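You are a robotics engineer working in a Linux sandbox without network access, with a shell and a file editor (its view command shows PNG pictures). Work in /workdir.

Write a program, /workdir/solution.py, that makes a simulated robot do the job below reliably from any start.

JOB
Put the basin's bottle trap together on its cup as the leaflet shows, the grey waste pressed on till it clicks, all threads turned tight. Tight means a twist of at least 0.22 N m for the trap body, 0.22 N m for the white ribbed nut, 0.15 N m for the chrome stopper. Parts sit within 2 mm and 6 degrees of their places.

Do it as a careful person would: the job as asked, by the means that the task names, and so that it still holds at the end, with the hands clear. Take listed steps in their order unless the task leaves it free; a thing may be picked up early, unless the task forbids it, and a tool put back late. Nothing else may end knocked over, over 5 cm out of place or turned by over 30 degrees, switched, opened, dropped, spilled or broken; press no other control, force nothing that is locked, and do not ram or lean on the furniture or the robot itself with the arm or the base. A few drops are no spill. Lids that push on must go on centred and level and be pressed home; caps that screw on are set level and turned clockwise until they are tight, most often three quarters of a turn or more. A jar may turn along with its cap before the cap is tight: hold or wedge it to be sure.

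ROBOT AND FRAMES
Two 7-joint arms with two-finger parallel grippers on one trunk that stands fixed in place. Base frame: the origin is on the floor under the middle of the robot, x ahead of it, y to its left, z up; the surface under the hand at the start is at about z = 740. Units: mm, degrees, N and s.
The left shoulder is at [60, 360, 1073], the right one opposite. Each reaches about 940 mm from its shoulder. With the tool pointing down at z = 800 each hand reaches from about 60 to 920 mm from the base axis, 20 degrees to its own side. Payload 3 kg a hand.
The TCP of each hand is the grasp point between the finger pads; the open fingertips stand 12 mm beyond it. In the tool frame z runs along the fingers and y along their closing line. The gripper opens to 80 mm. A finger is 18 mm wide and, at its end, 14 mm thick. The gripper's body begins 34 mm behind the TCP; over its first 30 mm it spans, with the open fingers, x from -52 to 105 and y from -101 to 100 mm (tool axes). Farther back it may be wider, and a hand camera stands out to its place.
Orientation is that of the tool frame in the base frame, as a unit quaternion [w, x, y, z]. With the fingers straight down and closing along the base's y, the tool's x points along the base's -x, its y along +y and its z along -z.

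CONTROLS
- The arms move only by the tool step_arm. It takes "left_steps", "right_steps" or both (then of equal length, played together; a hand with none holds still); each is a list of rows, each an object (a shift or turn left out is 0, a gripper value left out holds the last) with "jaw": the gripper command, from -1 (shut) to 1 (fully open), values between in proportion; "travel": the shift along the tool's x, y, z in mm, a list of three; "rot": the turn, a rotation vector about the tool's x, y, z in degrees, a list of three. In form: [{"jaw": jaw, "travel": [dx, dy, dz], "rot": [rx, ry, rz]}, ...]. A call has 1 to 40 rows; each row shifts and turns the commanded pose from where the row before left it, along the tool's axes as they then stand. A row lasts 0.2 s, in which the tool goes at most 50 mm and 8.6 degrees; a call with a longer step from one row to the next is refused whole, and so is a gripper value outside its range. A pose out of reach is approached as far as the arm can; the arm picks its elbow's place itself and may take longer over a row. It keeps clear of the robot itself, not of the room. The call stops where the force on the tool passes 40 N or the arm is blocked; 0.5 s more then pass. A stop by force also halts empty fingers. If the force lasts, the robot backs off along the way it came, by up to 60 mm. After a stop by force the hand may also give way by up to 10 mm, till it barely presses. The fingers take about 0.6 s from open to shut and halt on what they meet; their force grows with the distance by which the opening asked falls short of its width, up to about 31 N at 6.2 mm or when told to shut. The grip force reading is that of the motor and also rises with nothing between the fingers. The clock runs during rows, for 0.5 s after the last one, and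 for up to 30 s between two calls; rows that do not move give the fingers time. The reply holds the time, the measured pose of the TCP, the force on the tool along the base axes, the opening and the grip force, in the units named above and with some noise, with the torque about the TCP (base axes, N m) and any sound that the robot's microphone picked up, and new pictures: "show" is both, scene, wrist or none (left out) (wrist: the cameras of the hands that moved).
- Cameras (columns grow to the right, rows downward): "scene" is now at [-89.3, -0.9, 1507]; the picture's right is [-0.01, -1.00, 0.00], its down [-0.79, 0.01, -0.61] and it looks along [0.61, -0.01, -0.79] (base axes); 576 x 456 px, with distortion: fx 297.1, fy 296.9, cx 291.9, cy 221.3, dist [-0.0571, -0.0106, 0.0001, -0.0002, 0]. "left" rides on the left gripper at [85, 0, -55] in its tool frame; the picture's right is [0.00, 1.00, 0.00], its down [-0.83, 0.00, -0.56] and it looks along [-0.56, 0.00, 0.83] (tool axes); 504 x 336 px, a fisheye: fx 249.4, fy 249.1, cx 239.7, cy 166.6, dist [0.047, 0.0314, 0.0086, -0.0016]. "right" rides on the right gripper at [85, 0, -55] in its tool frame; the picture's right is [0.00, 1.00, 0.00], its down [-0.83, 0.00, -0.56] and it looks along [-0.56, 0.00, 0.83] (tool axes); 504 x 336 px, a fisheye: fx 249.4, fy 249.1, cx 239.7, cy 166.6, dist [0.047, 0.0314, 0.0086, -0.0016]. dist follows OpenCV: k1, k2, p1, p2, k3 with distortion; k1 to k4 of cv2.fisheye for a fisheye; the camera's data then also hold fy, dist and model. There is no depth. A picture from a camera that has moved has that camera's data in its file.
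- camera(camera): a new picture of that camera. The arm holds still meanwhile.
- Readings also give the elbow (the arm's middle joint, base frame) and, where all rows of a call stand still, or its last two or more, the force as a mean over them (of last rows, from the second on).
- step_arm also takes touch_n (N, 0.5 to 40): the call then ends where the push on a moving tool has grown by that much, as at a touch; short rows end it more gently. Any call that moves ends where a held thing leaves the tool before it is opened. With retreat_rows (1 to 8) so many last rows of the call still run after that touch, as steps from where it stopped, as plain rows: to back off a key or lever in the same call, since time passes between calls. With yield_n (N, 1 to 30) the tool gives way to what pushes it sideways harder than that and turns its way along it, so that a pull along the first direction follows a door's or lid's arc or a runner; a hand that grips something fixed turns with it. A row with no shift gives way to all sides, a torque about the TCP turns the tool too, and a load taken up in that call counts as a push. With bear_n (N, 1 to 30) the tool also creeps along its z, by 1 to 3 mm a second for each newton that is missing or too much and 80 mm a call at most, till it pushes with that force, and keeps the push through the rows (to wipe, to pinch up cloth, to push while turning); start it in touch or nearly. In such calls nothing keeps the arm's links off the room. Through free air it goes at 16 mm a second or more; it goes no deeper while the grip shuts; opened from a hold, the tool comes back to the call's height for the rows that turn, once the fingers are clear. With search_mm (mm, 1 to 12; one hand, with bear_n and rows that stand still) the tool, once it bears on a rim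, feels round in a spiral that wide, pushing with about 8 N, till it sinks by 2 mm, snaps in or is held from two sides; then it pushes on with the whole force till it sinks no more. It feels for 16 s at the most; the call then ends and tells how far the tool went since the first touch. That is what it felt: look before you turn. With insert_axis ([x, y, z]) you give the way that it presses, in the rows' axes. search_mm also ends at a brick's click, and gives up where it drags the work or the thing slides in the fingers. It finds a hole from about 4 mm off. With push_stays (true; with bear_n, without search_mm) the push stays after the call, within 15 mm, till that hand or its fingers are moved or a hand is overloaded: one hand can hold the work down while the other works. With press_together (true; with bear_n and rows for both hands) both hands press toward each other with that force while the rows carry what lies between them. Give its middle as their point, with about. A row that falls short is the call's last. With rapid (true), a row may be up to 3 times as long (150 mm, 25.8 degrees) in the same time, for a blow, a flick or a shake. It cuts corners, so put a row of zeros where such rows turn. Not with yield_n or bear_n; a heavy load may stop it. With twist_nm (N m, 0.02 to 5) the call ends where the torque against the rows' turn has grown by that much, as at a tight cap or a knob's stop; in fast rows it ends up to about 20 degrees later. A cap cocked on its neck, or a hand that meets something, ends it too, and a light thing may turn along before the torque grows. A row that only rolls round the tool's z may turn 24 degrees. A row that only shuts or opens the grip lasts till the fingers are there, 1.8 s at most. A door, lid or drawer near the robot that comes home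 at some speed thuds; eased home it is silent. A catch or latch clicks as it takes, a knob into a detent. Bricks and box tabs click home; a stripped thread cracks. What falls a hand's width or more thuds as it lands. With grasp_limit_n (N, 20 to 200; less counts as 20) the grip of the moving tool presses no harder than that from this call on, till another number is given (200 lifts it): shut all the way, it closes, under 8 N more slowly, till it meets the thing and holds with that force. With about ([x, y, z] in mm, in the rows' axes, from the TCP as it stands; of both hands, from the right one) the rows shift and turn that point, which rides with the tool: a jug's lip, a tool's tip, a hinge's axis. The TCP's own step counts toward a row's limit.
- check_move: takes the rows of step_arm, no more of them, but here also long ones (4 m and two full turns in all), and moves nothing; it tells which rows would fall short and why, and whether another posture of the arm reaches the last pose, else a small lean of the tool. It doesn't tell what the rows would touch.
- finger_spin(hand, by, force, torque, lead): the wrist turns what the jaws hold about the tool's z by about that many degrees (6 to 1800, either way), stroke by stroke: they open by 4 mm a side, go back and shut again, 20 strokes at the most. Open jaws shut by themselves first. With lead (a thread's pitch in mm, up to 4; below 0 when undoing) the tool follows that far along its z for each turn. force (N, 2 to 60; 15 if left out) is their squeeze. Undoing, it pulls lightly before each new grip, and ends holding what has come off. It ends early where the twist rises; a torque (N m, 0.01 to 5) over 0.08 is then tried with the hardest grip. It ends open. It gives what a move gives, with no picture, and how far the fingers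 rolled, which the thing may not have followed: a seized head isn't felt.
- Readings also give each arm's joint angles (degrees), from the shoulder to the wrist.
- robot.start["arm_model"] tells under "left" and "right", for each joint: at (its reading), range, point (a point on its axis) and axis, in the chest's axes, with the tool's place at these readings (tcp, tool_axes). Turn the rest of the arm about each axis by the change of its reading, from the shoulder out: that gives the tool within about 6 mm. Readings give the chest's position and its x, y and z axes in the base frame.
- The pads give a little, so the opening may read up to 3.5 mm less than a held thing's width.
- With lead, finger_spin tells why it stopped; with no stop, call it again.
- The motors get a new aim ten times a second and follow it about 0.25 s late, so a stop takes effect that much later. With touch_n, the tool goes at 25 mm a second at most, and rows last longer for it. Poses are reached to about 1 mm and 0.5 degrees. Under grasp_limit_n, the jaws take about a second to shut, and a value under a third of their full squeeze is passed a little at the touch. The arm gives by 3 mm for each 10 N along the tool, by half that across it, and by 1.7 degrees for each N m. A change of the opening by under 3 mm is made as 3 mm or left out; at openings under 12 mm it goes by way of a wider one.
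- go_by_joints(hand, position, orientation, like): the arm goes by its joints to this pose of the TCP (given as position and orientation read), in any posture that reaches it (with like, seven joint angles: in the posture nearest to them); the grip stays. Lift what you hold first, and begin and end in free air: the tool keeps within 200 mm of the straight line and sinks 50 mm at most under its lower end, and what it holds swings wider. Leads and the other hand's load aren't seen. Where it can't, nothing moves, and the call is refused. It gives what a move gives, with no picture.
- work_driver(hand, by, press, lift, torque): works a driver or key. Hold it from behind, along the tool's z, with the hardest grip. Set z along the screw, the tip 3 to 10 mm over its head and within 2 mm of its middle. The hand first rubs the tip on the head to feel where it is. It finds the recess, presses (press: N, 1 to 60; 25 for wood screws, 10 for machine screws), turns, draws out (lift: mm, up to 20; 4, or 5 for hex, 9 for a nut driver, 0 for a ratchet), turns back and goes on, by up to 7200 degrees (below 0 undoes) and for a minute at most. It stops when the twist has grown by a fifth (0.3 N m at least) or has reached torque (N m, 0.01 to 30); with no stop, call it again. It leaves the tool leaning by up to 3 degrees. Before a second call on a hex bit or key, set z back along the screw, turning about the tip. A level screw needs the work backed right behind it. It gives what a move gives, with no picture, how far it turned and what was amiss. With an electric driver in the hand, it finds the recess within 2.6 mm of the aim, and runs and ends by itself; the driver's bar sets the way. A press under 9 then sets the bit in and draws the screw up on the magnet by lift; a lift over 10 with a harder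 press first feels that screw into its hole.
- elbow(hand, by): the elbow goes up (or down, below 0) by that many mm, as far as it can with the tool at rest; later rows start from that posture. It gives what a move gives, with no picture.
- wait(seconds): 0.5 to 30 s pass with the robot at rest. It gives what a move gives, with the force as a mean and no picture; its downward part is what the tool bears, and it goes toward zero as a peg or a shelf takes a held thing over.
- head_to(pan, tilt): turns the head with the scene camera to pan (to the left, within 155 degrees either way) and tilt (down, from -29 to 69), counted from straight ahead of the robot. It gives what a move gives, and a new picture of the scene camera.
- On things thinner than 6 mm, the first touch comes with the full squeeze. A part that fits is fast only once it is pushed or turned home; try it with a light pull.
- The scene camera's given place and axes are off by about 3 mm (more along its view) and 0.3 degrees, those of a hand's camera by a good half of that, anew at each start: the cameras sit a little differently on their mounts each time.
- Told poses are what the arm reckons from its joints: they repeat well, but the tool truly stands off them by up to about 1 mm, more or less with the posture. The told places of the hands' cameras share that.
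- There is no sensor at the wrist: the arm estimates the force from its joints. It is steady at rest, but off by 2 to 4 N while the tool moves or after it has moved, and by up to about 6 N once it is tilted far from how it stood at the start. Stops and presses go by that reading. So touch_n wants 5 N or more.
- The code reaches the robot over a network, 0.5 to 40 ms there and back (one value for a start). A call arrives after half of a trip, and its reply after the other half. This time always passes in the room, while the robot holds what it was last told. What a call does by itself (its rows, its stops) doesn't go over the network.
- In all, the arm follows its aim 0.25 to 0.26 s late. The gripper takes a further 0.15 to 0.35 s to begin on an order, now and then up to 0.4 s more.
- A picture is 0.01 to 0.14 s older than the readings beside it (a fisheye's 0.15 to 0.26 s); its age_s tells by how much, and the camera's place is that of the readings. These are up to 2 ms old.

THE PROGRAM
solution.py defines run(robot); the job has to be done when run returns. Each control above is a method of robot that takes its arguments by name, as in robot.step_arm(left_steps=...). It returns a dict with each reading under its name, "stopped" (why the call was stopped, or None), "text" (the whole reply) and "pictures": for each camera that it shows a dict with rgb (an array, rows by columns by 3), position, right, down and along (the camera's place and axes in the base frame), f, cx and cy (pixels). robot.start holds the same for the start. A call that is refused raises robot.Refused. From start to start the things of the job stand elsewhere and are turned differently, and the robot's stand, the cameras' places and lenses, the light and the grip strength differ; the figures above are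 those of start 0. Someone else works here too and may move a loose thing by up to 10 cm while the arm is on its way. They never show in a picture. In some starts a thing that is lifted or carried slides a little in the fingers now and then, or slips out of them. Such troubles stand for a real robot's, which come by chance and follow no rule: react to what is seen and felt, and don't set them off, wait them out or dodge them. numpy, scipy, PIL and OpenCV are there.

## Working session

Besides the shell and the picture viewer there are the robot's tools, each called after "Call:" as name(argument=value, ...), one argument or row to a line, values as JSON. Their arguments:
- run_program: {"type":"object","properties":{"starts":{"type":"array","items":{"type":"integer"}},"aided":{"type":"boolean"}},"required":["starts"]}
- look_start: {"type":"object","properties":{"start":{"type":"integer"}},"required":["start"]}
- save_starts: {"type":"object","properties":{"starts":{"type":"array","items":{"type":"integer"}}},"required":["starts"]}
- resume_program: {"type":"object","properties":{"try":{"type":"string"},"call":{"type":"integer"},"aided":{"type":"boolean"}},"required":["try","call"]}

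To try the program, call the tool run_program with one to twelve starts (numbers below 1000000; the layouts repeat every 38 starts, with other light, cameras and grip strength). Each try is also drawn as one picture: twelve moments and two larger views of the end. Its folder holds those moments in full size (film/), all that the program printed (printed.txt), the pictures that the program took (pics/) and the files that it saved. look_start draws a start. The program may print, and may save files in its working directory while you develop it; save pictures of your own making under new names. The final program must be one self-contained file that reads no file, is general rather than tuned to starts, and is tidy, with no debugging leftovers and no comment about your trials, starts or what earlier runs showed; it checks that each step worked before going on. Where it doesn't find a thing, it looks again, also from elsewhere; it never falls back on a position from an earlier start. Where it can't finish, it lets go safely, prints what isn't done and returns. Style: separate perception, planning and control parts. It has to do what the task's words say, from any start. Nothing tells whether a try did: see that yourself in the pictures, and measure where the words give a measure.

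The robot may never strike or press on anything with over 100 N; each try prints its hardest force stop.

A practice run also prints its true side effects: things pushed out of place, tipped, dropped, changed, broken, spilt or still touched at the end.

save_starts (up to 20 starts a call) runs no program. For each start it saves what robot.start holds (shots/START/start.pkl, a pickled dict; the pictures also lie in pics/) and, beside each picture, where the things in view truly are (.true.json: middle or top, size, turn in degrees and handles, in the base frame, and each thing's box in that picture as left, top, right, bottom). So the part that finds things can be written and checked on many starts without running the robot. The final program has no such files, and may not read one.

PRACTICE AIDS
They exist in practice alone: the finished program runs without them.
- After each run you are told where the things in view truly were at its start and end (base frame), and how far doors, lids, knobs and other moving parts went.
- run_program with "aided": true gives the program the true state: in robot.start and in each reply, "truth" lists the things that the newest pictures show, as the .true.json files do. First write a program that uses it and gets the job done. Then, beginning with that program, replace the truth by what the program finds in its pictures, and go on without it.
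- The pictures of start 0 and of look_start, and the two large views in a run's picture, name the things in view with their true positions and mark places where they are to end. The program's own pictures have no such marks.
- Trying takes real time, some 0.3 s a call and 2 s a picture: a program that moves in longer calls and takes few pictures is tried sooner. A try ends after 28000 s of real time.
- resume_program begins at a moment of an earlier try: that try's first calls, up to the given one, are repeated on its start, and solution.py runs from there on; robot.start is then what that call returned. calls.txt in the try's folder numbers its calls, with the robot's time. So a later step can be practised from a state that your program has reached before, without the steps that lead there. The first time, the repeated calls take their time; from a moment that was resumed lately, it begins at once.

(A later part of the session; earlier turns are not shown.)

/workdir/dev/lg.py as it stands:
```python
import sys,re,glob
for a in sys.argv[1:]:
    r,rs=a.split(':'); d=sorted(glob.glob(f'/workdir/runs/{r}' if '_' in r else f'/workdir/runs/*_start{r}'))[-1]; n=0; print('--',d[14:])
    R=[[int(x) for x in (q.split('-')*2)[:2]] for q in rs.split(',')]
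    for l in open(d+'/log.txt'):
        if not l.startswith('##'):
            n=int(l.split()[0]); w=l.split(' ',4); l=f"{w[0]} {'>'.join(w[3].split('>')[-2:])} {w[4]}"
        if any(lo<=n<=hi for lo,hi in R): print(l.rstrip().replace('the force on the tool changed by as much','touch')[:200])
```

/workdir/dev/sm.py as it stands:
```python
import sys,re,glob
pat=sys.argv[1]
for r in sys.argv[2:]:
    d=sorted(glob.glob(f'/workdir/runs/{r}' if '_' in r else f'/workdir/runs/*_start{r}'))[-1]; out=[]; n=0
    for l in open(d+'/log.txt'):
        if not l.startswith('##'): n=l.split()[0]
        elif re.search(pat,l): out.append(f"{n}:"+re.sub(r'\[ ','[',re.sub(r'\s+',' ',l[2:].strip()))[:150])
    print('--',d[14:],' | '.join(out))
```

```bash
cd /workdir && cp -r src dev/src_048 && python dev/sm.py "hold |twists|BEGIN|While" 0 12 18 31 | cut -c1-330
```

```text
-- 048_start0 21:BEGIN cup cpu 21 | 29:While fitting the trap cup: the trap cup no longer lies as it did. | 31:BEGIN cup cpu 23 | 61:BEGIN seal cpu 31 | 114:BEGIN body cpu 37 | 213:hold 20 45 0.0 [2. 2. 70.] [-0.66 -0.74 -0.12] | 227:twists [0. 0.4 0.31 0.73 0.5 ] [0. 0.48 0.47 0.78 0.83] | 239:BEGIN pipe cpu 56 | 278:BEGIN wash
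-- 048_start12 21:BEGIN cup cpu 21 | 42:BEGIN seal cpu 26 | 100:BEGIN body cpu 32 | 194:hold -42 45 0.3 [2. -2. 70.] [-0.62 0.77 -0.12] | 207:twists [0. 0.48 0.94 1.12] [0. 0.41 0.52 0.76] | 219:BEGIN pipe cpu 52 | 258:BEGIN washer cpu 58 | 303:BEGIN nut cpu 64 | 371:hold -33 45 0.1 [2. -2. 130.] [-0.54 0.83 -0.12] | 396:twists 
-- 048_start18 21:BEGIN cup cpu 21 | 42:BEGIN seal cpu 25 | 96:BEGIN body cpu 31 | 201:hold 20 45 2.0 [-1. -3. 70.] [0.36 0.93 -0.12] | 214:twists [0. 0.34 0.52 0.55] [0. 0.36 0.41 0.42] | 226:BEGIN pipe cpu 49 | 266:BEGIN washer cpu 55 | 315:BEGIN nut cpu 61 | 388:hold -19 45 0.0 [1. 3. 131.] [-0.25 -0.94 -0.24] | 404:twists [0
-- 048_start31 21:BEGIN cup cpu 21 | 42:BEGIN seal cpu 25 | 94:BEGIN body cpu 31 | 186:hold 22 45 0.3 [-1. -3. 70.] [0.45 0.88 -0.12] | 200:twists [0. 0.37 0.36 0.64 1.02] [0. 0.38 0.5 0.53 0.97] | 212:BEGIN pipe cpu 48 | 227:While fitting the chrome pipe: the right hand was stopped: stopped in row 6 (right hand): the held thing
```

```bash
cd /workdir && cat src/c_plans.py
```

```text
FINGER_COUNT = len(finger_balls(0))
MOST_LEAN = 52                # of the tool, when it picks a part up or sets it down
STAND_OFF = 55                # how far back along the tool a hand waits before it grips
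HOLDER_STAND_OFF = 130
AIM_ASIDE = 45                # where the trap stands, along the tool's x, to be seen past the fingers
REGRIP_COST = 25


def lean_of(tools):
    return 180 - tilt_of(tools)


def awkwardness(tools):
    """The cost of gripping with the tool leaning, or with one finger lower than the other."""
    return (lean_of(tools) / 25) ** 2 + (tools[..., 2, 1] / 0.12) ** 2


def crowding(world, tools, balls, but=()):
    """The cost of having things close to the hand at each pose; infinite where it would hit one."""
    room = room_of(lambda points: world.things_distance(points, but), tools, balls)
    return np.where(room < 4, np.inf, (np.maximum(22 - room, 0) / 7) ** 2)


def clears_floor(distance, tools, balls):
    return ((room_of(distance, tools, balls[:FINGER_COUNT]) > 0.3)
            & (room_of(distance, tools, balls[FINGER_COUNT:]) > 5))


def cheapest(world, hand, tools, costs, stand_offs):
    """The Plan for the best of some tool poses that the arm can take, or None."""
    kinematics, ranked = hand.kinematics, np.argsort(costs)[:np.isfinite(costs).sum()]
    for first in range(0, min(len(ranked), 800), 100):
        batch = ranked[first:first + 100]
        joints, strain = kinematics.postures(tools[batch])
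        waiting, reached = kinematics.solve(stand_offs[batch], joints)
        room = np.minimum(arm_room(world, kinematics, joints), arm_room(world, kinematics, waiting))
        total = np.where(reached & (room > 10), costs[batch] + strain + kinematics.strain(waiting), np.inf)
        best = total.argmin()
        if np.isfinite(total[best]):
            return Plan(total[best], tools[batch[best]], waiting[best])
    return None


def straight_grip(name):
    """The tool in a part's frame when it holds the part from above."""
    return shift(0, PARTS[name].aside, PARTS[name].grip) @ TOOL_DOWN


def restings(name, grips):
    """For each grip: the best pose in which to set the part on a floor at height 0, and what that costs."""
    shape, balls = SHAPES[name], hand_balls(PARTS[name].opening)
    poses, costs = np.zeros(grips.shape), np.full(len(grips), np.inf)
    for tilt, roll in itertools.product(REST_TILTS[name], (-90, 90) if name == 'body' else steps(36)):
        pose = turn(Y, tilt) @ turn(Z, roll) @ shift(*-shape.middle)
        pose = moved(pose, -carry(pose, shape.hull)[:, 2].min() * Z)
        tools = pose @ grips
        cost = tilt / 3 + awkwardness(tools)
        better = (cost < costs) & (lean_of(tools) < MOST_LEAN + 8)
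        better[better] = clears_floor(lambda points: points[..., 2], tools[better], balls)
        poses[better], costs[better] = pose, cost[better]
    return poses, costs


@functools.cache
def grip_choices(name):
    """The ways to grip a part, and what each costs in further handling.

    A straight grip is best. Any other serves to set the part down more upright or more freely.
    """
    part = PARTS[name]
    slanted = [shift(y=part.aside) @ turn(Y, slant) @ shift(z=part.grip - part.pivot) @ TOOL_DOWN
               for slant in np.arange(-180, 180, 7.5)]
    grips = np.array([handle @ turn(Z, heading) @ grip for handle in (shift(z=part.pivot), *part.spare_handles)
                      for heading in steps(36) for grip in slanted])
    grips = grips[np.min([room_of(SHAPES[name].distance, grips @ shift(z=-back), hand_balls(part.opening))
                          for back in (0, 15, 35)], 0) > 0.5]
    poses, costs = restings(name, grips)
    useful = np.isfinite(costs) & (lean_of(poses @ grips) < MOST_LEAN)
    return grips[useful], (costs + REGRIP_COST * (lean_of(grips) > 1))[useful]


def plan_pick(world, hand, name):
    """The Plan for gripping a part where it lies, or None."""
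    balls = hand_balls(PARTS[name].opening)
    grips, costs = grip_choices(name)
    tools = world.things[name].pose @ grips
    costs = costs + awkwardness(tools)
    if name == 'body':
        costs += 2 * (1 + grips[:, 0, 0])     # its outlet is best kept out of the camera's view
    fair = (lean_of(tools) < MOST_LEAN) & (abs(tools[:, 2, 1]) < 0.45)
    fair[fair] = clears_floor(world.floor_distance, tools[fair], balls)
    tools, costs = tools[fair], costs[fair]
    for back in (0, 15, 35, STAND_OFF):
        costs += crowding(world, tools @ shift(z=-back), balls, but=[name]) / 4
        costs += crowding(world, moved(tools, back * Z), balls, but=[name]) / 4
    return cheapest(world, hand, tools, costs, tools @ shift(z=-STAND_OFF))


def board_spots(world, margin):
    return plan_grid(world.board, BOARD_HALF - margin, 20).reshape(-1, 3)


def elbow_room(world, spots):
    """How far spots on the board are from everything that stands up from it."""
    distances = [world.things_distance(spots + height * Z) for height in (5, 30, 80)]
    return np.min(distances + [rails.distance(spots) for rails in world.rails], 0)


def overshadowing(traps, height, parts):
    """The cost of having a trap of that height close to the wrist when a part is picked up."""
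    wrists = parts - 0.25 * height * X
    return (np.maximum(70 + 0.55 * height - norm((wrists - traps)[..., :2]), 0) / 25) ** 2


def plan_work_spots(world, hands):
    """Spots on the board with their costs for building the trap: in easy reach of both hands, with room round them."""
    spots = board_spots(world, 50)
    spots = spots[abs(spots[:, 1]) < 200]
    costs = (np.maximum(100 - elbow_room(world, spots), 0) / 15) ** 2 + (spots[:, 1] / 120) ** 2
    height = 0
    for name, part in PARTS.items():
        if name in world.things:
            costs += overshadowing(spots, height, world.things[name].middle)
        height = max(height, part.seat + SHAPES[name].height)
    farthest = np.array([shift(*spot + [AIM_ASIDE, 0, 270]) @ TOOL_DOWN for spot in spots])
    for hand in hands:
        costs += hand.kinematics.postures(farthest)[1]
    return spots, costs


def plan_spare_spots(world, hand):
    """Spots on the board with their costs for setting the held part down."""
    reach = hand.load.shape.reach
    spots = board_spots(world, 15 + reach * 0.8)
    room = elbow_room(world, spots) - reach
    costs = (np.maximum(60 - room, 0) / 25) ** 2 + norm(spots - hand.pose[:3, 3]) / 200
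    if 'cup' in world.things:
        costs += overshadowing(world.things['cup'].middle, world.things['cup'].shape.height, spots)
    return spots, np.where(room > 0, costs, np.inf)


def plan_set_down(world, hand, name, spots, spot_costs, pickers=()):
    """The Plan for resting the held part on one of the spots, or None.

    If there are `pickers`, one of those hands is to get a good grip on it there.
    """
    grip, balls = inverse(hand.load.pose), hand_balls(PARTS[name].opening)
    (resting,), (cost,) = restings(name, grip[None])
    order = np.argsort(spot_costs)[:70]
    poses = np.array([shift(*spots[i]) @ turn(Z, heading) @ resting for i in order for heading in steps(18)])
    tools = poses @ grip
    costs = cost + np.repeat(spot_costs[order], 18) + crowding(world, tools, hand.balls())
    costs += 6 * poses[:, 0, 2]               # a lying part is best gripped with its top toward the robot
    for away in (tools, tools @ shift(z=-STAND_OFF), moved(tools, STAND_OFF * Z)):
        costs += crowding(world, away, balls) / 2
    plans = []
    while len(plans) < 4 and (plan := cheapest(world, hand, tools, costs, moved(tools, STAND_OFF * Z))):
        if not pickers:
            return plan
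        there = Thing(hand.load.shape, plan.tool @ hand.load.pose)
        picks = [plan_pick(world.but_with(name, there), picker, name) for picker in pickers]
        plan.cost += min([pick.cost for pick in picks if pick], default=200)
        plans.append(plan)
        costs[norm(poses[:, :3, 3] - there.pose[:3, 3]) < 45] = np.inf
    return min(plans, key=lambda plan: plan.cost, default=None)


WOUND_UP, MIDWAY, RUN_OUT = 299, 164, 29      # the last joint's reserve in the course of a stroke
STROKE = WOUND_UP - RUN_OUT
TIGHTENING_TURN = 45
# Heights over the cup's foot at which the trap can be held against the twist on each thread.
HOLDS = {'body': (18, 25), 'nut': (18, 25, 50, 65, 85), 'stopper': (18, 25, 50, 65, 85, 127, 167)}


def plan_over(world, hand, height, grip, reserve=MIDWAY, headings=steps(24), aside=0):
    """The Plan for a grip on something that high on the trap, with about that reserve to roll on; or None.

    The hand is to arrive that far `aside`, back along the tool's x.
    """
    kinematics = hand.kinematics
    tools = np.array([world.things['cup'].pose @ shift(z=height) @ turn(Z, heading) @ grip for heading in headings])
    joints, costs = kinematics.postures(tools)
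    waiting, reached = kinematics.solve(tools @ shift(-aside), joints)
    costs += np.where(reached, abs(kinematics.reserve(joints) - reserve) / 60, np.inf)
    costs += crowding(world, tools, hand.balls(), but=['cup'])
    best = costs.argmin()
    return Plan(costs[best], tools[best], waiting[best]) if np.isfinite(costs[best]) else None


def side_grips(shape, name):
    """Grips from the side by which the trap can be held while that part is tightened, and their costs."""
    grips = np.array([turn(Z, heading) @ shift(z=height) @ turn(Y, 90 + pitch) @ turn(Z, roll) @ shift(z=-3)
                      for heading in steps(24) for height in HOLDS[name] for pitch in (0, 7, 14, 21)
                      for roll in (0, 180)])
    room = np.min([room_of(shape.distance, grips @ shift(z=-back), hand_balls(gap))
                   for back, gap in ((0, 68), (0, 80), (25, 80), (50, 80))], 0).reshape(24, -1)
    swing = range(-1, 5 if name == 'body' else 2)     # in steps of heading: the outlet turns with the body
    room = np.min([np.roll(room, -step, 0) for step in swing], 0).ravel()
    return grips[room > 3], np.maximum(6 - room[room > 3], 0)


def plan_hold(world, hand, holder, name):
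    """How the holder keeps the trap still while the hand, now over it, tightens a part; or None.

    It gives the hand's roll from where it is, how far it must lift the trap for the holder to fit,
    and the holder's Plan.
    """
    trap, balls = world.things['cup'], hand_balls(80)
    world, shared = world.but_with('cup', trap), copy.copy(world)
    grips, grip_costs = side_grips(trap.shape, name)
    rolls = hand.reserve - np.arange(WOUND_UP, RUN_OUT + TIGHTENING_TURN, -15)
    top = placed(hand.pose, carry(trap.pose, (PARTS[name].seat + PARTS[name].grip) * Z[None])[0])
    tops = np.array([top @ turn(Z, roll) for roll in rolls])
    swept = hand_balls(PARTS[name].opening)
    swept = np.vstack([np.c_[carry(turn(Z, degrees), swept[:, :3]), swept[:, 3]]
                       for degrees in np.linspace(0, TIGHTENING_TURN, 4)])
    for lift in (0, 45, 70, 100, 130):
        tools = moved(trap.pose, lift * Z) @ grips
        costs = grip_costs + sum(crowding(world, tools @ shift(z=-back), balls, but=['cup'])
                                 for back in np.linspace(0, HOLDER_STAND_OFF, 5)) / 3
        costs[room_of(world.floor_distance, tools, balls) < 10] = np.inf
        costs[tools[:, 1, 2] * (1 if holder.side == 'right' else -1) < 0.1] = np.inf
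        while (plan := cheapest(world, holder, tools, costs, tools @ shift(z=-HOLDER_STAND_OFF))) and plan.cost < 12:
            middles = carry(plan.tool, balls[:, :3]) - lift * Z
            room = room_of(lambda points: (norm(points[..., None, :] - middles) - balls[:, 3]).min(-1), tops, swept)
            shared.idle_arm = hand.bulk(rolls[room.argmax()])
            if room.max() > 14 and can_reach(shared, holder, plan):
                return rolls[room.argmax()], lift, plan
            costs[(tools == plan.tool).all((1, 2))] = np.inf
    return None
```

```bash
cd /workdir && sed -n 130,395p src/a_geometry.py
```

```text
            for radius, z in [((inner + outer) / 2, bottom), ((inner + outer) / 2, top)]
            + [(outer, z) for z in np.arange(bottom + 6, top - 4, 16)]])
        self.height = self.hull[:, 2].max()
        self.middle = np.array([0, 0, self.height / 2])
        self.reach = norm(self.hull - self.middle).max()

    def topped(self, other, height):
        """This shape with another one sitting at that height."""
        return Shape(*self.pieces, *(Piece(shift(z=height) @ p.frame, p.tubes, p.rims)
                                     for p in other.pieces))

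    def crown(self, depth=30):
        """The round top of this shape, down to that depth."""
        pieces = []
        for piece in self.pieces:
            cut = self.height - depth - piece.frame[2, 3]
            tubes = [(inner, outer, max(bottom, cut), top) for inner, outer, bottom, top in piece.tubes if top > cut]
            if tubes and tilt_of(piece.frame) < 1:
                pieces.append(Piece(piece.frame, tubes, [rim for rim in piece.rims if rim[1] > cut]))
        return Shape(*pieces)

    def distance(self, points):
        """How far points (in the shape's frame) are from the stuff; 0 inside."""
        nearest = np.full(points.shape[:-1], np.inf)
        for piece in self.pieces:
            local = (points - piece.frame[:3, 3]) @ piece.frame[:3, :3]
            radius, z = np.hypot(local[..., 0], local[..., 1]), local[..., 2]
            for inner, outer, bottom, top in piece.tubes:
                across = np.maximum(np.maximum(inner - radius, radius - outer), 0)
                along = np.maximum(np.maximum(bottom - z, z - top), 0)
                nearest = np.minimum(nearest, np.hypot(across, along))
        return nearest

    def outline(self, eye):
        """Points on the edges that show from the eye, and the stretch of edge each stands for."""
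        points, ways = [self.rim_points], [self.rim_ways]
        for piece in self.pieces:
            x, y, _ = (eye - piece.frame[:3, 3]) @ piece.frame[:3, :3]
            for _, outer, bottom, top in piece.tubes:
                count = int((top - bottom) / 4.5)
                if count > 1 and np.hypot(x, y) > outer + 1:
                    angles = np.arctan2(y, x) + np.repeat([-1, 1], count) * np.arccos(outer / np.hypot(x, y))
                    heights = bottom + (top - bottom) * np.tile(np.arange(count) + 0.5, 2) / count
                    points.append(carry(piece.frame, np.c_[outer * np.cos(angles), outer * np.sin(angles), heights]))
                    ways.append(np.tile(piece.frame[:3, 2] * (top - bottom) / count, (2 * count, 1)))
        points, ways = np.vstack(points), np.vstack(ways)
        shown = ~self.hides(points, eye)
        return points[shown], ways[shown]

    def hides(self, points, eye, skin=0.25):
        """Which of the points the shape hides from the eye (both in its frame)."""
        hidden = np.zeros(len(points), bool)
        for piece in self.pieces:
            start = (points - piece.frame[:3, 3]) @ piece.frame[:3, :3]
            way = (eye - points) @ piece.frame[:3, :3] + 1e-9
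            inner, outer, bottom, top = np.array(piece.tubes, float).T[:, :, None]
            enter = (bottom + skin - start[:, 2]) / way[:, 2]
            leave = (top - skin - start[:, 2]) / way[:, 2]
            first = np.maximum(np.minimum(enter, leave), 1.6 / norm(way))     # edges are rounded off
            last = np.minimum(np.maximum(enter, leave), 1)
            a = way[:, 0] ** 2 + way[:, 1] ** 2
            b = start[:, 0] * way[:, 0] + start[:, 1] * way[:, 1]
            c = start[:, 0] ** 2 + start[:, 1] ** 2
            closest = np.minimum(np.maximum(-b / a, first), last)
            near, at_first, at_last = ((a * t + 2 * b) * t + c for t in (closest, first, last))
            walled = (np.maximum(at_first, at_last) > (inner + skin) ** 2) | (inner == 0)
            hidden |= ((first < last) & (near < (outer - skin) ** 2) & walled).any(0)
        return hidden


def round_shape(tubes, rims):
    return Shape(Piece(np.eye(4), tubes, rims))


SHAPES = {
    'cup': round_shape([(0, 27.1, 0, 3), (19.3, 27.1, 3, 36), (19.3, 22.4, 36, 52)],
                       [(27, 2.1), (26.9, 36.7), (22.45, 51.5), (19.35, 52.4)]),
    'seal': round_shape([(23, 27.4, 0, 5)], [(23.45, 0.7), (23.05, 4.3), (27.35, 0.5), (27.5, 4.9)]),
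    'body': Shape(
        Piece(np.eye(4), [(23.4, 28.2, 0, 14.2), (0, 25.6, 14.2, 58.6), (0, 22, 58.6, 62.5), (16.2, 20.6, 62.5, 84)],
              [(28.3, 1.4), (24.4, 0), (27.95, 14.2), (25.6, 58.6), (21.5, 62.5), (20.5, 83.7), (16.2, 83.4)]),
        Piece(shift(z=36.5) @ turn(Y, 90), [(0, 17.4, 20, 44), (0, 21.2, 44, 57.5)],
              [(21, 44.3), (20.5, 57.5), (15.6, 57.5)])),
    'pipe': round_shape([(13.2, 15.8, 0, 92)], [(13.25, 0), (13.25, 92.3), (15.9, 0.8), (16, 91.6)]),
    'washer': round_shape([(16.4, 20.3, 0, 9)], [(16.75, 1), (16.4, 8.1), (20.25, 0.3), (20.3, 9.1)]),
    'nut': round_shape([(21, 25.6, 0, 19), (16.3, 25.6, 19, 22)],
                       [(25.6, 1.5), (21.1, 1.5), (25.55, 21.4), (16.4, 22.45)]),
    'waste': round_shape([(16.5, 20.4, 0, 25), (16.5, 28, 25, 29), (16.5, 19.7, 29, 33), (0, 16.5, 18, 22),
                          (0, 4, 22, 50)],
                         [(20.5, 0.9), (16.6, 0), (27.9, 25.3), (28.05, 29), (19.7, 32.7), (16.5, 33.2), (3.3, 50.3)]),
    'gasket': round_shape([(20.6, 28, 0, 6)], [(20.6, 1.1), (20.6, 5.5), (28.2, 0.9), (27.95, 6)]),
    'strainer': round_shape([(4.2, 14, 0, 8.8), (4.2, 28.6, 8.8, 10.6), (4.2, 27, 10.6, 12)],
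                            [(14, 0), (28.8, 9.6), (27.15, 12), (4.3, 12.2)]),
    'stopper': round_shape([(0, 10, 0, 12.5), (0, 18.1, 12.5, 22), (0, 8, 22, 24)],
                           [(9.85, 0.2), (17.9, 12.4), (18.15, 20.8), (17.6, 22)]),
}

# The tilts at which each part can rest on a level surface.
REST_TILTS = {'cup': (0, 90), 'seal': (0,), 'body': (0, 93), 'pipe': (0, 90), 'washer': (0,), 'nut': (0, 90, 180),
              'waste': (0, 73, 138), 'gasket': (0,), 'strainer': (0, 31, 180), 'stopper': (0, 59, 180)}
ON_RAILS = ('seal', 'gasket')


@dataclass
class Part:
    """How a part is handled. The first three heights are of its foot over the cup's; the others count from its foot."""
    title: str
    meets: float              # where it first meets the trap
    lands: float              # where it stops when it is put on
    seat: float               # where it sits in the end
    grip: float               # height of the TCP in a straight grip
    pivot: float              # height about which a slanted grip is turned
    width: float              # finger gap when it is held
    aside: float = 0.0        # how far off its axis a ring is gripped by its wall
    soft: bool = False        # it squashes between the fingers
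    press: tuple = None       # finger gap and height of the face for pressing it down
    pitch: float = None       # of its thread
    tight: float = None       # the twist that it must have
    spare_handles: tuple = ()  # other round places by which it can be moved

    @property
    def opening(self):
        return 68.0 if self.soft else 16.0 if self.aside else self.width + 16

    @property
    def ring(self):
        return self.soft or self.aside > 0


# In the leaflet's order.
PARTS = {
    'cup': Part('trap cup', 0, 0, 0, 30, 24, 53),
    'seal': Part('red seal', 52, 50.5, 36, 13.5, 4, 5, aside=24.2, press=(47, 5)),
    'body': Part('trap body', 52, 47, 41, 77, 73, 40.7, press=(24, 84), pitch=2.0, tight=0.22,
                 spare_handles=(shift(51, 0, 36.5) @ turn(Y, 90),)),
    'pipe': Part('chrome pipe', 125, 81, 81, 82, 76, 30.8, press=(14, 92), spare_handles=(shift(z=46),)),
    'washer': Part('blue washer', 173, 169, 125, 16, 7, 5.5, aside=17.5, press=(34.5, 9)),
    'nut': Part('white ribbed nut', 173, 122, 116, 26, 17, 50, press=(38, 22), pitch=2.0, tight=0.22),
    'waste': Part('grey waste', 173, 160, 155, 29, 27, 54.6, press=(43, 29)),
    'gasket': Part('black gasket', 188, 188, 184, 12.5, 4, 40, soft=True, press=(43, 6)),
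    'strainer': Part('chrome strainer', 205, 183, 182, 16, 10, 55, press=(24, 12)),
    'stopper': Part('chrome stopper', 205, 202, 194, 22, 17, 35.2, press=(18, 22), pitch=1.25, tight=0.15),
}


def built(name, with_it=True):
    """The shape of the trap when it is built up to this part."""
    shape = SHAPES['cup']
    for other in list(PARTS)[1:list(PARTS).index(name) + with_it]:
        shape = shape.topped(SHAPES[other], PARTS[other].seat)
    return shape


TABLE_Z = 740.0
BOARD_Z = 750.0
BOARD_HALF = np.array([140.0, 330.0])
RAIL_Z = 758.0
RAILS = round_shape([(0, 33, 0, RAIL_Z - BOARD_Z)], [])
LEAFLET_HALF = 210.0          # half its width; its origin is the middle of its front edge
LEAFLET_TOP = np.array([135.0, 265.0])   # how far back and how high its upper edge is
LEAFLET_DEPTH = 193.0


def finger_balls(gap):
    """Balls (x, y, z, radius) in the tool frame that cover the fingers."""
    tips = [(x, out, z, 2) for x in (-7, 0, 7) for out in (2, 7.5, 13) for z in (10, 3, -4)]
    shanks = [(x, out, z, 6) for x in (-4.5, 4.5) for out, z in ((14, -10), (19, -18), (20, -28), (8, -30))]
    finger = np.array(tips + shanks, float) + [0, gap / 2, 0, 0]
    return np.vstack([finger, finger * [1, -1, 1, 1]])


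HAND_BALLS = np.array(
    [(x, y, -48, 14) for x in (-13, 0, 13) for y in np.linspace(-87, 87, 13)]      # front of the palm
    + [(0, y, -75, 31) for y in np.linspace(-72, 72, 7)]                           # back of the palm
    + [(-38, 0, -66, 18), (-38, 0, -84, 18)]                                       # cable box
    + [(88, 0, -60, 23), (55, 0, -80, 15)]                                         # camera and its stay
    + [(0, y, -122, 28) for y in (-60, 60)] + [(0, 0, -135, 50), (0, 0, -205, 60)],  # last two links
    float)


def hand_balls(gap):
    return np.vstack([finger_balls(gap), HAND_BALLS])


@dataclass
class Thing:
    shape: Shape
    pose: np.ndarray

    @property
    def middle(self):
        return carry(self.pose, self.shape.middle[None])[0]

    def distance(self, points):
        local = (points - self.pose[:3, 3]) @ self.pose[:3, :3]
        rough = norm(local - self.shape.middle) - self.shape.reach
        near = rough < 110
        rough[near] = self.shape.distance(local[near])
        return rough

    def hides(self, points, eye, skin=0.25):
        local = carry(inverse(self.pose), np.vstack([points, eye]))
        return self.shape.hides(local[:-1], local[-1], skin)


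class World:
    """Where everything is known to be."""

    def __init__(self):
        self.board = None
        self.leaflet = None
        self.wall = None          # how far to the right of the board's middle
        self.rails = []
        self.idle_arm = None      # balls round the arm that is not at work
        self.things = {}          # by name; 'cup' is the trap as far as it is built

    def but_with(self, name, thing):
        """The world as it would be with a thing in another place, and neither arm in the way."""
        world = copy.copy(self)
        world.things, world.idle_arm = {**self.things, name: thing}, None
        return world

    def past_board(self, points):
        """How far points lie outside the board's outline, seen from above; below 0 inside."""
        local = (points - self.board[:3, 3]) @ self.board[:3, :2]
        return (abs(local) - BOARD_HALF).max(-1)

    def floor_at(self, points):
        return np.where(self.past_board(points) < 0, BOARD_Z, TABLE_Z)

    def floor_distance(self, points):
        distance = points[..., 2] - TABLE_Z
        if self.board is not None:
            distance = np.minimum(distance, np.maximum(self.past_board(points), points[..., 2] - BOARD_Z))
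        for rails in self.rails:
            distance = np.minimum(distance, rails.distance(points))
        return distance

    def leaflet_distance(self, points):
        if self.leaflet is None:
            return np.full(points.shape[:-1], np.inf)
        back, side, up = np.moveaxis((points - self.leaflet[:3, 3]) @ self.leaflet[:3, :3], -1, 0)
        face = (up * LEAFLET_TOP[0] - back * LEAFLET_TOP[1]) / norm(LEAFLET_TOP)
        return np.max([face, abs(side) - LEAFLET_HALF, up - LEAFLET_TOP[1], back - LEAFLET_DEPTH], 0) - 10

    def wall_distance(self, points):
        return (points - self.board[:3, 3]) @ self.board[:3, 1] + self.wall

    def headroom(self, points):
        """How far points are above anything that may stand under them, seen or not."""
        tops = np.full(points.shape[:-1], SHAPES['pipe'].height)
        if trap := self.things.get('cup'):
            tops = np.maximum(tops, trap.shape.height * (norm((points - trap.middle)[..., :2]) < 110))
        return points[..., 2] - BOARD_Z - tops

    def things_distance(self, points, but=()):
        distance = np.minimum(self.leaflet_distance(points), self.wall_distance(points))
        for *middle, radius in self.idle_arm if self.idle_arm is not None else ():
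            distance = np.minimum(distance, norm(points - middle) - radius)
        for name, thing in self.things.items():
            if name not in but:
                distance = np.minimum(distance, thing.distance(points))
        return distance

    def distance(self, points, but=()):
        return np.minimum(self.floor_distance(points), self.things_distance(points, but))
```

```bash
cd /workdir && for s in 0 12 18 31 7 9; do echo "-- $s"; grep -E "^## +(hold |twists|BEGIN (body|nut|stopper)|While)" runs/048_start$s/log.txt | cut -c1-260 | awk 'NR<16' | tr -s ' '; done
```

```text
-- 0
## While fitting the trap cup: the trap cup no longer lies as it did.
## BEGIN body cpu 37
## hold 20 45 0.0 [ 2. 2. 70.] [-0.66 -0.74 -0.12]
## twists [0. 0.4 0.31 0.73 0.5 ] [0. 0.48 0.47 0.78 0.83]
## BEGIN nut cpu 68
## hold -42 45 2.8 [-1. 3. 63.] [ 0.26 -0.96 -0.12]
## twists [0. 0.18 0.38 0.36 0.37 0.36 0.47 0.49 0.64] [0. 0.24 0.28 0.43 0.36 0.31 0.44 0.52 0.72]
## BEGIN stopper cpu 100
## hold -25 0 0.0 [ -0. 3. 167.] [ 0.05 -1. 0. ]
## twists [0. 0.21 0.29 0.38 0.32] [0. 0.29 0.33 0.42 0.46]
-- 12
## BEGIN body cpu 32
## hold -42 45 0.3 [ 2. -2. 70.] [-0.62 0.77 -0.12]
## twists [0. 0.48 0.94 1.12] [0. 0.41 0.52 0.76]
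## BEGIN nut cpu 64
## hold -33 45 0.1 [ 2. -2. 130.] [-0.54 0.83 -0.12]
## twists [ 0. 0.23 0.04 -0.13 -0.06 0.18 -0.05 0.07 0.45 0.4 0.51 0.62 0.33 0.51 0.44 0.22] [ 0. 0.03 0.01 -0.04 0.08 0.2 0.19 0.26 0.43 0.46 0.41 0.4 0.34 0.42 0.39 0. ]
## twists [0. 0.72 0.88] [0. 0.72 0.81]
## BEGIN stopper cpu 97
## hold -34 0 0.0 [ -1. 3. 167.] [ 0.21 -0.97 -0.12]
## twists [0. 0.14 0.1 0.25 0.23 0.25 0.16 0.11 0.23 0.13 0.08 0.08 0.14 0.31 0.31 0.27] [0. 0.34 0.34 0.36 0.36 0.42 0.32 0.38 0.44 0.45 0.32 0.34 0.38 0.42 0.31 0.32]
## twists [0. 0.37 0.32] [0. 0.47 0.5 ]
-- 18
## BEGIN body cpu 31
## hold 20 45 2.0 [-1. -3. 70.] [ 0.36 0.93 -0.12]
## twists [0. 0.34 0.52 0.55] [0. 0.36 0.41 0.42]
## BEGIN nut cpu 61
## hold -19 45 0.0 [ 1. 3. 131.] [-0.25 -0.94 -0.24]
## twists [0. 0.34 0.27 0.32 0.35 0.64 0.78] [0. 0.12 0.29 0.34 0.39 0.64 0.79]
## While fitting the chrome strainer: the right hand fell 36 mm short.
## While fitting the chrome strainer: the chrome strainer is not on the trap.
## BEGIN stopper cpu 119
## hold 20 0 0.0 [ -1. -3. 128.] [ 0.35 0.91 -0.24]
## twists [0. 0.29 0.32 0.32 0.38 0.37 0.47 0.49] [0. 0.11 0.17 0.19 0.25 0.26 0.31 0.32]
-- 31
## BEGIN body cpu 31
## hold 22 45 0.3 [-1. -3. 70.] [ 0.45 0.88 -0.12]
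## twists [0. 0.37 0.36 0.64 1.02] [0. 0.38 0.5 0.53 0.97]
## While fitting the chrome pipe: the right hand was stopped: stopped in row 6 (right hand): the held thing left the tool; the commanded pose is now the measured one.
## BEGIN nut cpu 65
## hold -41 45 3.6 [ 1. -3. 63.] [-0.5 0.86 -0.12]
## twists [0. 0.31 0.3 0.55 0.5 ] [0. 0.3 0.3 0.57 0.69]
## BEGIN stopper cpu 95
## hold 30 0 0.0 [ -2. -2. 128.] [ 0.53 0.81 -0.24]
## twists [0. 0.21 0.34 0.25 0.35 0.29] [0. 0.21 0.23 0.3 0.34 0.4 ]
-- 7
## BEGIN body cpu 32
## hold 21 45 0.4 [-2. -2. 70.] [ 0.54 0.83 -0.12]
## twists [0. 0.35 0.59 0.56] [0. 0.28 0.46 0.6 ]
## BEGIN nut cpu 62
## hold -14 45 0.0 [ 1. 3. 111.] [-0.49 -0.84 -0.24]
## twists [0. 0.3 0.37 0.46 0.87] [0. 0.39 0.44 0.48 0.83]
## BEGIN stopper cpu 93
## hold -53 0 0.0 [ -1. 3. 128.] [ 0.35 -0.91 -0.24]
## twists [0. 0.23 0.28 0.37 0.42 0.32 0.29 0.25 0.1 0.16 0.17 0.16 0.17 0.1 0.12 0.1 ] [0. 0.17 0.22 0.24 0.3 0.24 0.19 0.14 0.1 0.05 0.05 0.05 0.04 0.04 0.05 0.05]
## twists [ 0. -0.05 -0.04 0.08 0.04 0.01 -0.04 0.02 0.07 0.15 0.14 0.13 0.06 0.01 0.07 0.06] [0. 0.03 0.03 0.03 0.05 0.04 0.04 0.04 0.04 0.04 0.03 0.04 0.04 0.03 0.04 0.03]
## twists [ 0. 0.01 0.07 0.1 0.04 0.03 0.03 0. 0.01 -0.02 0.09 0.08 0.09 0.1 0.13 0.03] [0. 0.04 0.03 0.03 0.03 0.03 0.03 0.03 0.02 0.02 0.03 0.03 0.03 0.02 0.03 0.03]
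## twists [ 0. 0.04 0.17 0.16 0.19 0.1 0.08 -0.07 -0.1 -0.03 -0.08 -0.01 0.02 0.04 -0.04 -0.06] [0. 0.04 0.04 0.05 0.06 0.04 0.04 0.05 0.04 0.04 0.04 0.05 0.04 0.04 0.05 0.06]
## twists [ 0. -0.01 -0.02 -0.01 0.1 0.12 0.09 0.11 0.11 0.06 -0.01 0.06 0.04 0.09 0.11 0.14] [ 0. 0.05 -0.03 -0.02 0.08 0.04 0.08 -0.03 -0.03 0.03 0.04 0.05 -0.03 -0.05 -0.05 -0.05]
## twists [ 0. -0.07 -0.03 -0.07 -0.1 -0.13 -0.08 -0.06 -0.11 -0.07 -0.08 -0.05 -0.04 -0.05 0. -0.03] [0. 0.01 0.03 0.03 0.03 0.02 0.03 0.03 0.03 0.03 0.02 0.04 0.03 0.04 0.02 0.04]
## twists [ 0. 0.09 0.07 0.08 0.03 0.04 -0.05 0.05 0.08 0.04 0.03 0.03 -0.05 -0.05 -0.08 -0.07] [0. 0.05 0.04 0.05 0.05 0.05 0.05 0.04 0.05 0.05 0.05 0.05 0.02 0.02 0.01 0.01]
-- 9
## While fitting the red seal: the left hand was stopped: stopped (left hand): the held thing left the tool; the commanded pose is now the measured one.
## BEGIN body cpu 38
## hold -27 45 0.0 [ 1. -3. 70.] [-0.21 0.97 -0.12]
## twists [0. 0.45 0.6 0.49] [0. 0.4 0.49 0.65]
## BEGIN nut cpu 68
## hold -14 45 0.0 [ 1. 3. 111.] [-0.39 -0.89 -0.24]
## twists [0. 0.42 0.47 0.6 ] [0. 0.37 0.5 0.61]
## BEGIN stopper cpu 100
## hold 12 0 0.0 [ -1. -3. 128.] [ 0.39 0.89 -0.24]
## twists [ 0. 0.21 -0.08 0.02 0.23 0.19 0.2 0.17 -0.01 0.07 0.01 -0.18 -0.11 0.07 -0.08 0.02] [0. 0.16 0.19 0.25 0.25 0.34 0.39 0.14 0.09 0.04 0. 0.02 0.04 0.05 0.05 0.03]
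## twists [ 0. -0.13 -0.08 -0.11 -0.18 -0.13 -0.12 -0.12 -0.15 -0.22 -0.13 -0.09 -0.17 -0.17 -0.04 -0.14] [0. 0.04 0.04 0.04 0.03 0.05 0.05 0.06 0.06 0.06 0.03 0.02 0.11 0.11 0.16 0.16]
## twists [ 0. 0.01 0.15 0.01 -0.04 0.16 0.08 0.01 0. 0.12 -0.18 -0.05 -0.01 -0.03 -0.1 0.03] [0. 0.04 0.04 0.03 0.03 0.03 0.02 0. 0.01 0.01 0.02 0.09 0.08 0.09 0.08 0.07]
## twists [ 0. -0.16 -0.11 0. 0.15 -0.17 -0.17 -0.14 -0.23 0.06 0.04 -0.07 0.17 -0.03 -0.04 -0.06] [0. 0.05 0.05 0.04 0.03 0.04 0.04 0.05 0.05 0.06 0.06 0.05 0.04 0.04 0.04 0.02]
## twists [ 0. 0.06 0.07 0.26 0.11 0.08 0.04 0.21 -0.05 -0.02 -0.01 0.04 0.23 0.13 0.2 0.15] [ 0. 0.03 0.03 0.03 0.04 0.09 0.09 0.05 0.06 0.04 0.05 -0.02 -0.02 -0.02 0.07 0.08]
## twists [ 0. 0.01 0.14 0.15 0.03 -0.03 0.11 0.13 0.08 0.12 0.12 0.06 -0.17 0.06 -0.06 -0.03] [0. 0.02 0.01 0.02 0.02 0.02 0.02 0.02 0.02 0.06 0.06 0.06 0.12 0.14 0.14 0.12]
```

```bash
cd /workdir && sed -i "s/'stopper': (18, 25, 50, 65, 85, 127, 167)/'stopper': (18, 25, 50, 65, 85, 167)/" src/c_plans.py && python dev/lg.py 18:527-566 | cut -c1-230
```

```text
-- 048_start18
527 swing>move r [607.3 200.0 898.3] F[0.2 -0.2 -0.2] Tz0.05 g71.1/0 q-95
528 travel>swing r [627.5 191.0 951.0] F[1.1 1.8 0.2] Tz-0.12 g71.1/0 q99
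529 swing>move r [627.5 190.9 820.9] F[-2.6 0.5 0.7] Tz0.02 g71.1/0 q99
530 pick>look r [627.4 190.9 820.7] F[-2.6 0.5 0.6] Tz0.02 g71.1/0 q99 |strainer [627, 191] z[750, 762] t0 y51 |cup [687, 67] z[750, 802] t0 y22
531 pick>move r [627.4 191.1 800.9] F[-2.4 -1.2 1.1] Tz0.1 g71.1/0 q99
532 pick>feel r [627.0 191.2 766.0] F[-0.3 0.0 2.6] Tz0.11 g71.1/0 q99
533 grip>set_gap r [627.0 191.2 766.0] F[-0.3 0.0 2.8] Tz0.12 g57.0/31 q99
534 pick>look r [627.0 190.9 821.3] F[-0.2 1.4 -1.7] Tz0.13 g57.0/31 q99 |strainer [627, 191] z[805, 817] t0 y51 |cup [687, 67] z[750, 802] t0 y22
## find_load d[-0.3  0.  -0. ] at[-0.7  0.  15.8] lean 0.0 fit 0.71
535 swing>move r [626.6 190.9 860.2] F[1.0 1.1 1.2] Tz-0.07 g57.0/31 q99
536 travel>swing r [684.5 105.5 1066.2] F[1.8 0.1 -0.8] Tz0.0 g57.0/31 q-45
537 swing>move r [693.6 111.3 988.8] F[0.0 0.3 0.1] Tz0.03 g57.0/31 q-46
538 take_aim>look r [693.4 111.3 988.5] F[-0.1 0.2 0.0] Tz0.03 g57.0/31 q-46 |strainer [693, 112] z[972, 985] t0 y-168 |cup [687, 67] z[750, 802] t0 y22
## find_load d[-0.1  0.  -0. ] at[-0.8  0.  15.8] lean 0.0 fit 0.64
## find_top 0.65 at[687.1  67.4] d[-0.2  0.1]
539 take_aim>move r [693.3 102.0 989.1] F[-1.0 -1.3 0.4] Tz0.01 g57.0/31 q-46
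## While fitting the chrome strainer: the right hand fell 36 mm short.
540 rise>move r [693.6 101.5 1040.6] F[0.7 0.0 -0.3] Tz-0.06 g57.0/31 q-46
541 travel>swing r [608.1 127.0 1025.0] F[0.6 0.1 -1.2] Tz0.16 g57.0/31 q-4
542 travel>swing r [443.1 56.4 971.3] F[0.1 0.6 -1.1] Tz-0.07 g57.0/31 q37
543 swing>move r [544.1 57.0 821.2] F[-0.6 1.6 -0.7] Tz0.1 g57.0/31 q29
544 rise>move r [543.5 57.0 786.0] F[2.1 0.0 3.2] Tz0.1 g57.0/31 q29
545 press>feel r [543.9 57.2 765.9] F[2.1 -0.2 2.3] Tz0.05 g57.0/31 q29 STOP touch
546 let_go>set_gap r [543.9 57.3 765.9] F[1.9 0.2 2.1] Tz0.05 g71.0/0 q29
547 free_hand>set_down r [543.8 57.1 820.4] F[-0.8 0.2 -0.6] Tz-0.07 g71.0/0 q29
## BEGIN strainer cpu 89
548 park>swing r [548.4 -194.1 1051.7] F[0.1 -0.5 -1.3] Tz0.08 g71.0/0 q13
549 park>swing r [379.7 -380.0 1149.7] F[-1.2 0.3 -0.2] Tz0.03 g71.0/0 q-3
550 park>set_gap r [379.9 -380.0 1149.7] F[-1.0 0.5 -0.1] Tz0.04 g80.0/0 q-3
551 travel>swing l [638.8 96.2 1020.6] F[-1.4 -1.9 -0.3] Tz0.01 g79.5/0 q-7
552 look_at>look l [639.0 95.1 1020.5] F[-1.7 -1.9 -0.7] Tz0.07 g79.5/0 q-7 |strainer [544, 57] z[750, 762] t0 y120 |cup [687, 67] z[750, 802] t0 y22
553 travel>swing l [715.3 115.7 1020.7] F[-0.7 0.2 0.3] Tz-0.15 g79.5/0 q-109
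554 look_at>look l [715.2 115.8 1020.5] F[-0.8 0.2 0.4] Tz-0.12 g79.5/0 q-109 |strainer [544, 57] z[750, 762] t0 y120 |cup [687, 67] z[750, 802] t0 y22
## find_trap 0.60 at[686.3  66.4] d[-0.8 -1. ] yaw -120
##    inspect strainer 0.39 [-1.6 -0.1 -2. ] 5.0
555 come_over>set_gap l [715.2 115.8 1020.5] F[-0.8 0.2 0.4] Tz-0.13 g24.0/0 q-109
556 travel>swing l [686.5 66.5 984.7] F[-1.2 -1.2 0.0] Tz-0.01 g24.0/0 q13
557 align>move l [688.2 70.6 980.3] F[-0.8 -1.4 0.5] Tz-0.05 g24.0/0 q13
558 come_over>align l [686.3 66.4 969.7] F[-0.6 -0.5 -0.7] Tz-0.08 g24.0/0 q13
##    aligned 0 [-0.03 -0.  ] [0. 0.]
559 press>feel l [687.9 65.8 952.3] F[-0.1 -1.9 2.1] Tz-0.08 g24.0/0 q13 STOP touch
##    press strainer 24 -3.7
560 press_down>move l [685.9 66.3 978.6] F[-1.1 -0.3 -1.9] Tz-0.11 g24.0/0 q13
561 travel>swing l [629.7 66.1 1020.3] F[0.2 -1.4 -1.6] Tz-0.02 g24.0/0 q37
562 look_at>look l [630.1 66.0 1020.3] F[0.2 -1.5 -1.6] Tz-0.02 g24.0/0 q37 |strainer [544, 57] z[750, 762] t0 y120 |cup [688, 67] z[750, 802] t0 y22
563 travel>swing l [686.0 122.6 1020.2] F[0.0 -3.1 -1.8] Tz-0.1 g24.0/0 q-82
564 look_at>look l [685.9 122.6 1020.1] F[-0.1 -3.1 -1.9] Tz-0.09 g24.0/0 q-82 |strainer [544, 57] z[750, 762] t0 y120 |cup [688, 67] z[750, 802] t0 y22
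## find_trap 0.62 at[686.9  66.3] d[ 0.6 -0.1] yaw -120
##    inspect strainer 0.3 [-0.9  0.4  3.2] 2.8
## While fitting the chrome strainer: the chrome strainer is not on the trap.
565 free_hand>set_gap l [685.9 122.6 1020.1] F[-0.1 -3.1 -1.9] Tz-0.08 g71.2/0 q-82
## BEGIN strainer cpu 94
566 travel>swing l [687.0 122.4 1020.0] F[-0.2 -2.4 -1.4] Tz-0.08 g71.2/0 q-82
```

```bash
cd /workdir && cat src/c_planning.py
```

```text
# ======================================================================
# Planning
# ======================================================================

@dataclass
class Plan:
    cost: float
    tool: np.ndarray          # the pose that the tool is to take
    joints: np.ndarray        # the posture in which the arm arrives there, or at a stand-off before it


class Kinematics:
    """Forward and inverse kinematics of one arm, for many postures at once."""

    def __init__(self, model, chest):
        self.zero = np.array(model['at'])
        self.low, self.high = np.array(model['range']).T
        self.points = carry(chest, np.array(model['point']))
        axes = np.array(model['axis']) @ chest[:3, :3].T
        self.axes = axes / norm(axes)[:, None]
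        self.cross = np.array([np.cross(np.eye(3), axis) for axis in self.axes])
        tool = shift(*model['tcp'])
        tool[:3, :3] = Rotation.from_matrix(np.array(model['tool_axes']).T).as_matrix()
        self.tool = chest @ tool

    def forward(self, joints):
        """Tool poses, and a point on and the direction of each joint's axis."""
        angles = np.radians(joints - self.zero)[:, :, None, None]
        turns = np.eye(3) + np.sin(angles) * self.cross + (1 - np.cos(angles)) * (self.cross @ self.cross)
        link = np.tile(np.eye(4), (len(joints), 1, 1))
        points, axes = np.empty((2, len(joints), 7, 3))
        for j in range(7):
            points[:, j] = link[:, :3, :3] @ self.points[j] + link[:, :3, 3]
            axes[:, j] = link[:, :3, :3] @ self.axes[j]
            link[:, :3, :3] = link[:, :3, :3] @ turns[:, j]
            link[:, :3, 3] = points[:, j] - link[:, :3, :3] @ self.points[j]
        return link @ self.tool, points, axes

    def solve(self, targets, joints, rounds=40):
        """Postures near `joints` for the target poses, and which of them get there."""
        joints = np.array(np.broadcast_to(joints, (len(targets), 7)), float)
        middle, half = (self.low + self.high) / 2, (self.high - self.low) / 2
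        for left in range(rounds, -1, -1):
            tools, points, axes = self.forward(joints)
            twist = Rotation.from_matrix(targets[:, :3, :3] @ tools[:, :3, :3].transpose(0, 2, 1))
            error = np.c_[(targets[:, :3, 3] - tools[:, :3, 3]) / 300, twist.as_rotvec()][..., None]
            if not left:
                break
            columns = np.concatenate([np.cross(axes, tools[:, None, :3, 3] - points) / 300, axes], 2)
            jacobian = columns.transpose(0, 2, 1)
            ease = -np.radians(joints) * [0, 0, 0.25, 0, 0.05, 0, 0] - 0.5 * ((joints - middle) / half) ** 7
            ease = ease[..., None] * (left > 8)
            step = (ease + columns @ np.linalg.solve(jacobian @ columns + 2e-3 * np.eye(6),
                                                     error - jacobian @ ease))[..., 0]
            step *= np.minimum(1, 0.4 / (abs(step).max(1, keepdims=True) + 1e-9))
            joints = np.clip(joints + np.degrees(step), self.low + 5, self.high - 5)
        return joints, norm(error[..., 0]) < 2e-3

    def strain(self, joints):
        """How awkward postures are: near limits, stretched out or with the elbow swung aside."""
        room = np.minimum(joints - self.low, self.high - joints)
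        return ((np.maximum(25 - room, 0) ** 2).sum(-1) / 200 + (joints[..., 2] / 60) ** 2
                + (np.maximum(45 - joints[..., 3], 0) / 15) ** 2
                + (np.maximum(20 - joints[..., 5], 0) / 10) ** 2)

    def reserve(self, joints):
        """How far the last joint lets the tool roll on in the sense that tightens a thread."""
        last = joints[..., 6]
        return self.high[6] - last if self.axes[6] @ self.tool[:3, 2] > 0 else last - self.low[6]

    def postures(self, targets):
        """The easiest posture for each target pose and its strain (infinite out of reach)."""
        seeds = np.array([[0, 15, 0, 110, 0, 55, roll] for roll in (-160, -45, 70)], float)
        joints, reached = self.solve(np.repeat(targets, len(seeds), 0), np.tile(seeds, (len(targets), 1)))
        strain = np.where(reached, self.strain(joints), np.inf).reshape(len(targets), -1)
        best = np.arange(len(targets)) * len(seeds) + strain.argmin(1)
        return joints[best], strain.min(1)

    def arm_balls(self, joints):
        """Middles and radii of balls that cover the forearm and the wrist."""
        _, points, axes = self.forward(joints)
        elbow, wrist = points[:, 3], points[:, 5]
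        middles = [wrist + share * (elbow - wrist) for share in (0, 0.25, 0.5, 0.75, 1)]
        middles += [wrist + 65 * side * axes[:, 5] for side in (-1, 1)]
        return np.stack(middles, 1), np.array([65, 70, 70, 70, 75, 55, 55], float)


def room_of(distance, poses, balls):
    """The least free space round the balls at each pose, by a distance function."""
    return (distance(carry(poses, balls[:, :3])) - balls[:, 3]).min(-1)


def arm_room(world, kinematics, joints):
    middles, radii = kinematics.arm_balls(joints)
    return (world.distance(middles) - radii).min(-1)


def plan_look(world, hand, target, distance, elevations=(75, 60), headings=steps(12), unlike=None):
    """A Plan for a free view of the target, or None.

    `unlike` is a camera position that the new one should lie well to the side of.
    """
    cameras = np.array([shift(*target) @ turn(Z, heading) @ turn(Y, 90 + elevation) @ turn(Z, 90)
                        @ shift(z=-distance) for elevation in elevations for heading in headings])
    tools = cameras @ turn(X, -6) @ inverse(hand.mount)
    sight = target + (cameras[:, None, :3, 3] - target) * np.linspace(75 / distance, 1, 8)[:, None]
    cost = np.maximum(35 - world.things_distance(sight).min(1), 0) / 5
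    if unlike is not None:
        cost += np.maximum(0.75 - norm(cameras[:, :3, 3] - unlike) / distance, 0) * 12
    cost[room_of(world.distance, tools, hand.balls()) < 25] = np.inf
    joints, strain = hand.kinematics.postures(tools)
    cost += strain + norm(joints - hand.joints) / 150
    cost[arm_room(world, hand.kinematics, joints) < 25] = np.inf
    best = cost.argmin()
    return Plan(cost[best], tools[best], joints[best]) if np.isfinite(cost[best]) else None


def plan_rest(world, hand):
    """Tool pose and posture for an idle hand: up, back, and as far aside as the wall allows."""
    spots = np.array([[380, aside if hand.side == 'left' else -aside, 1150.0] for aside in range(520, 200, -20)])
    goal = shift(*spots[np.argmax(world.wall_distance(spots) > 150)]) @ TOOL_DOWN
    return goal, hand.kinematics.postures(goal[None])[0][0]


def ways_out(kinematics, pose, joints):
    """(length, pose, posture) for the ends of some straight ways up or back from a pose."""
    ways = [(0, 0), (40, 0), (80, 0), (130, 0), (190, 0), (260, 0), (150, 100)]
    back = -X
    if tilt_of(pose) < 115:
        ways, back = ways + [(0, 70), (20, 140), (80, 140)], -pose[:3, 2]
    offsets = np.array(ways) @ [Z, back]
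    postures = kinematics.solve(moved(np.tile(pose, (len(ways), 1, 1)), offsets), joints)[0]
    return [(0, pose, joints), *zip(norm(offsets)[1:], kinematics.forward(postures[1:])[0], postures[1:])]


def plan_route(world, hand, goal, goal_joints):
    """How to get to a pose: (pose to swing from, pose and posture to swing to), or None.

    The bits before and after the swing are straight lines. A swing is fast, so it must not come
    down to a height at which something might stand unseen.
    """
    kinematics, balls = hand.kinematics, hand.balls()
    ends = np.array([hand.pose, goal])
    end_room = room_of(world.distance, ends, balls) - 2

    def free_ways(pose, joints):
        return [way for way in ways_out(kinematics, pose, joints) if not way[0] or min(end_room.min() - 4, 6)
                < room_of(world.distance, kinematics.forward(np.linspace(joints, way[2], 8))[0], balls).min()]

    pairs = itertools.product(free_ways(hand.pose, hand.joints), free_ways(goal, goal_joints))
    for (_, start, start_joints), (_, end, end_joints) in sorted(pairs, key=lambda pair: pair[0][0] + pair[1][0]):
        swing = np.linspace(start_joints, end_joints, 40)
        path = kinematics.forward(swing)[0]
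        from_ends = norm(path[:, None, :3, 3] - ends[:, :3, 3])
        wanted = np.clip((end_room + from_ends / 6).min(1), 8, 25)
        lowest = room_of(lambda points: points[..., 2], path, balls)
        sunk = np.maximum.accumulate(lowest) - lowest
        if (((sunk < 25) | (room_of(world.headroom, path, balls) > 10)).all()
                and (room_of(world.distance, path, balls) > wanted).all()
                and arm_room(world, kinematics, swing).min() > 15):
            return start, end, end_joints
    return None


def can_reach(world, hand, plan):
    """Whether the hand has a free way to where it waits for a Plan."""
    return plan_route(world, hand, hand.kinematics.forward(plan.joints[None])[0][0], plan.joints) is not None
```

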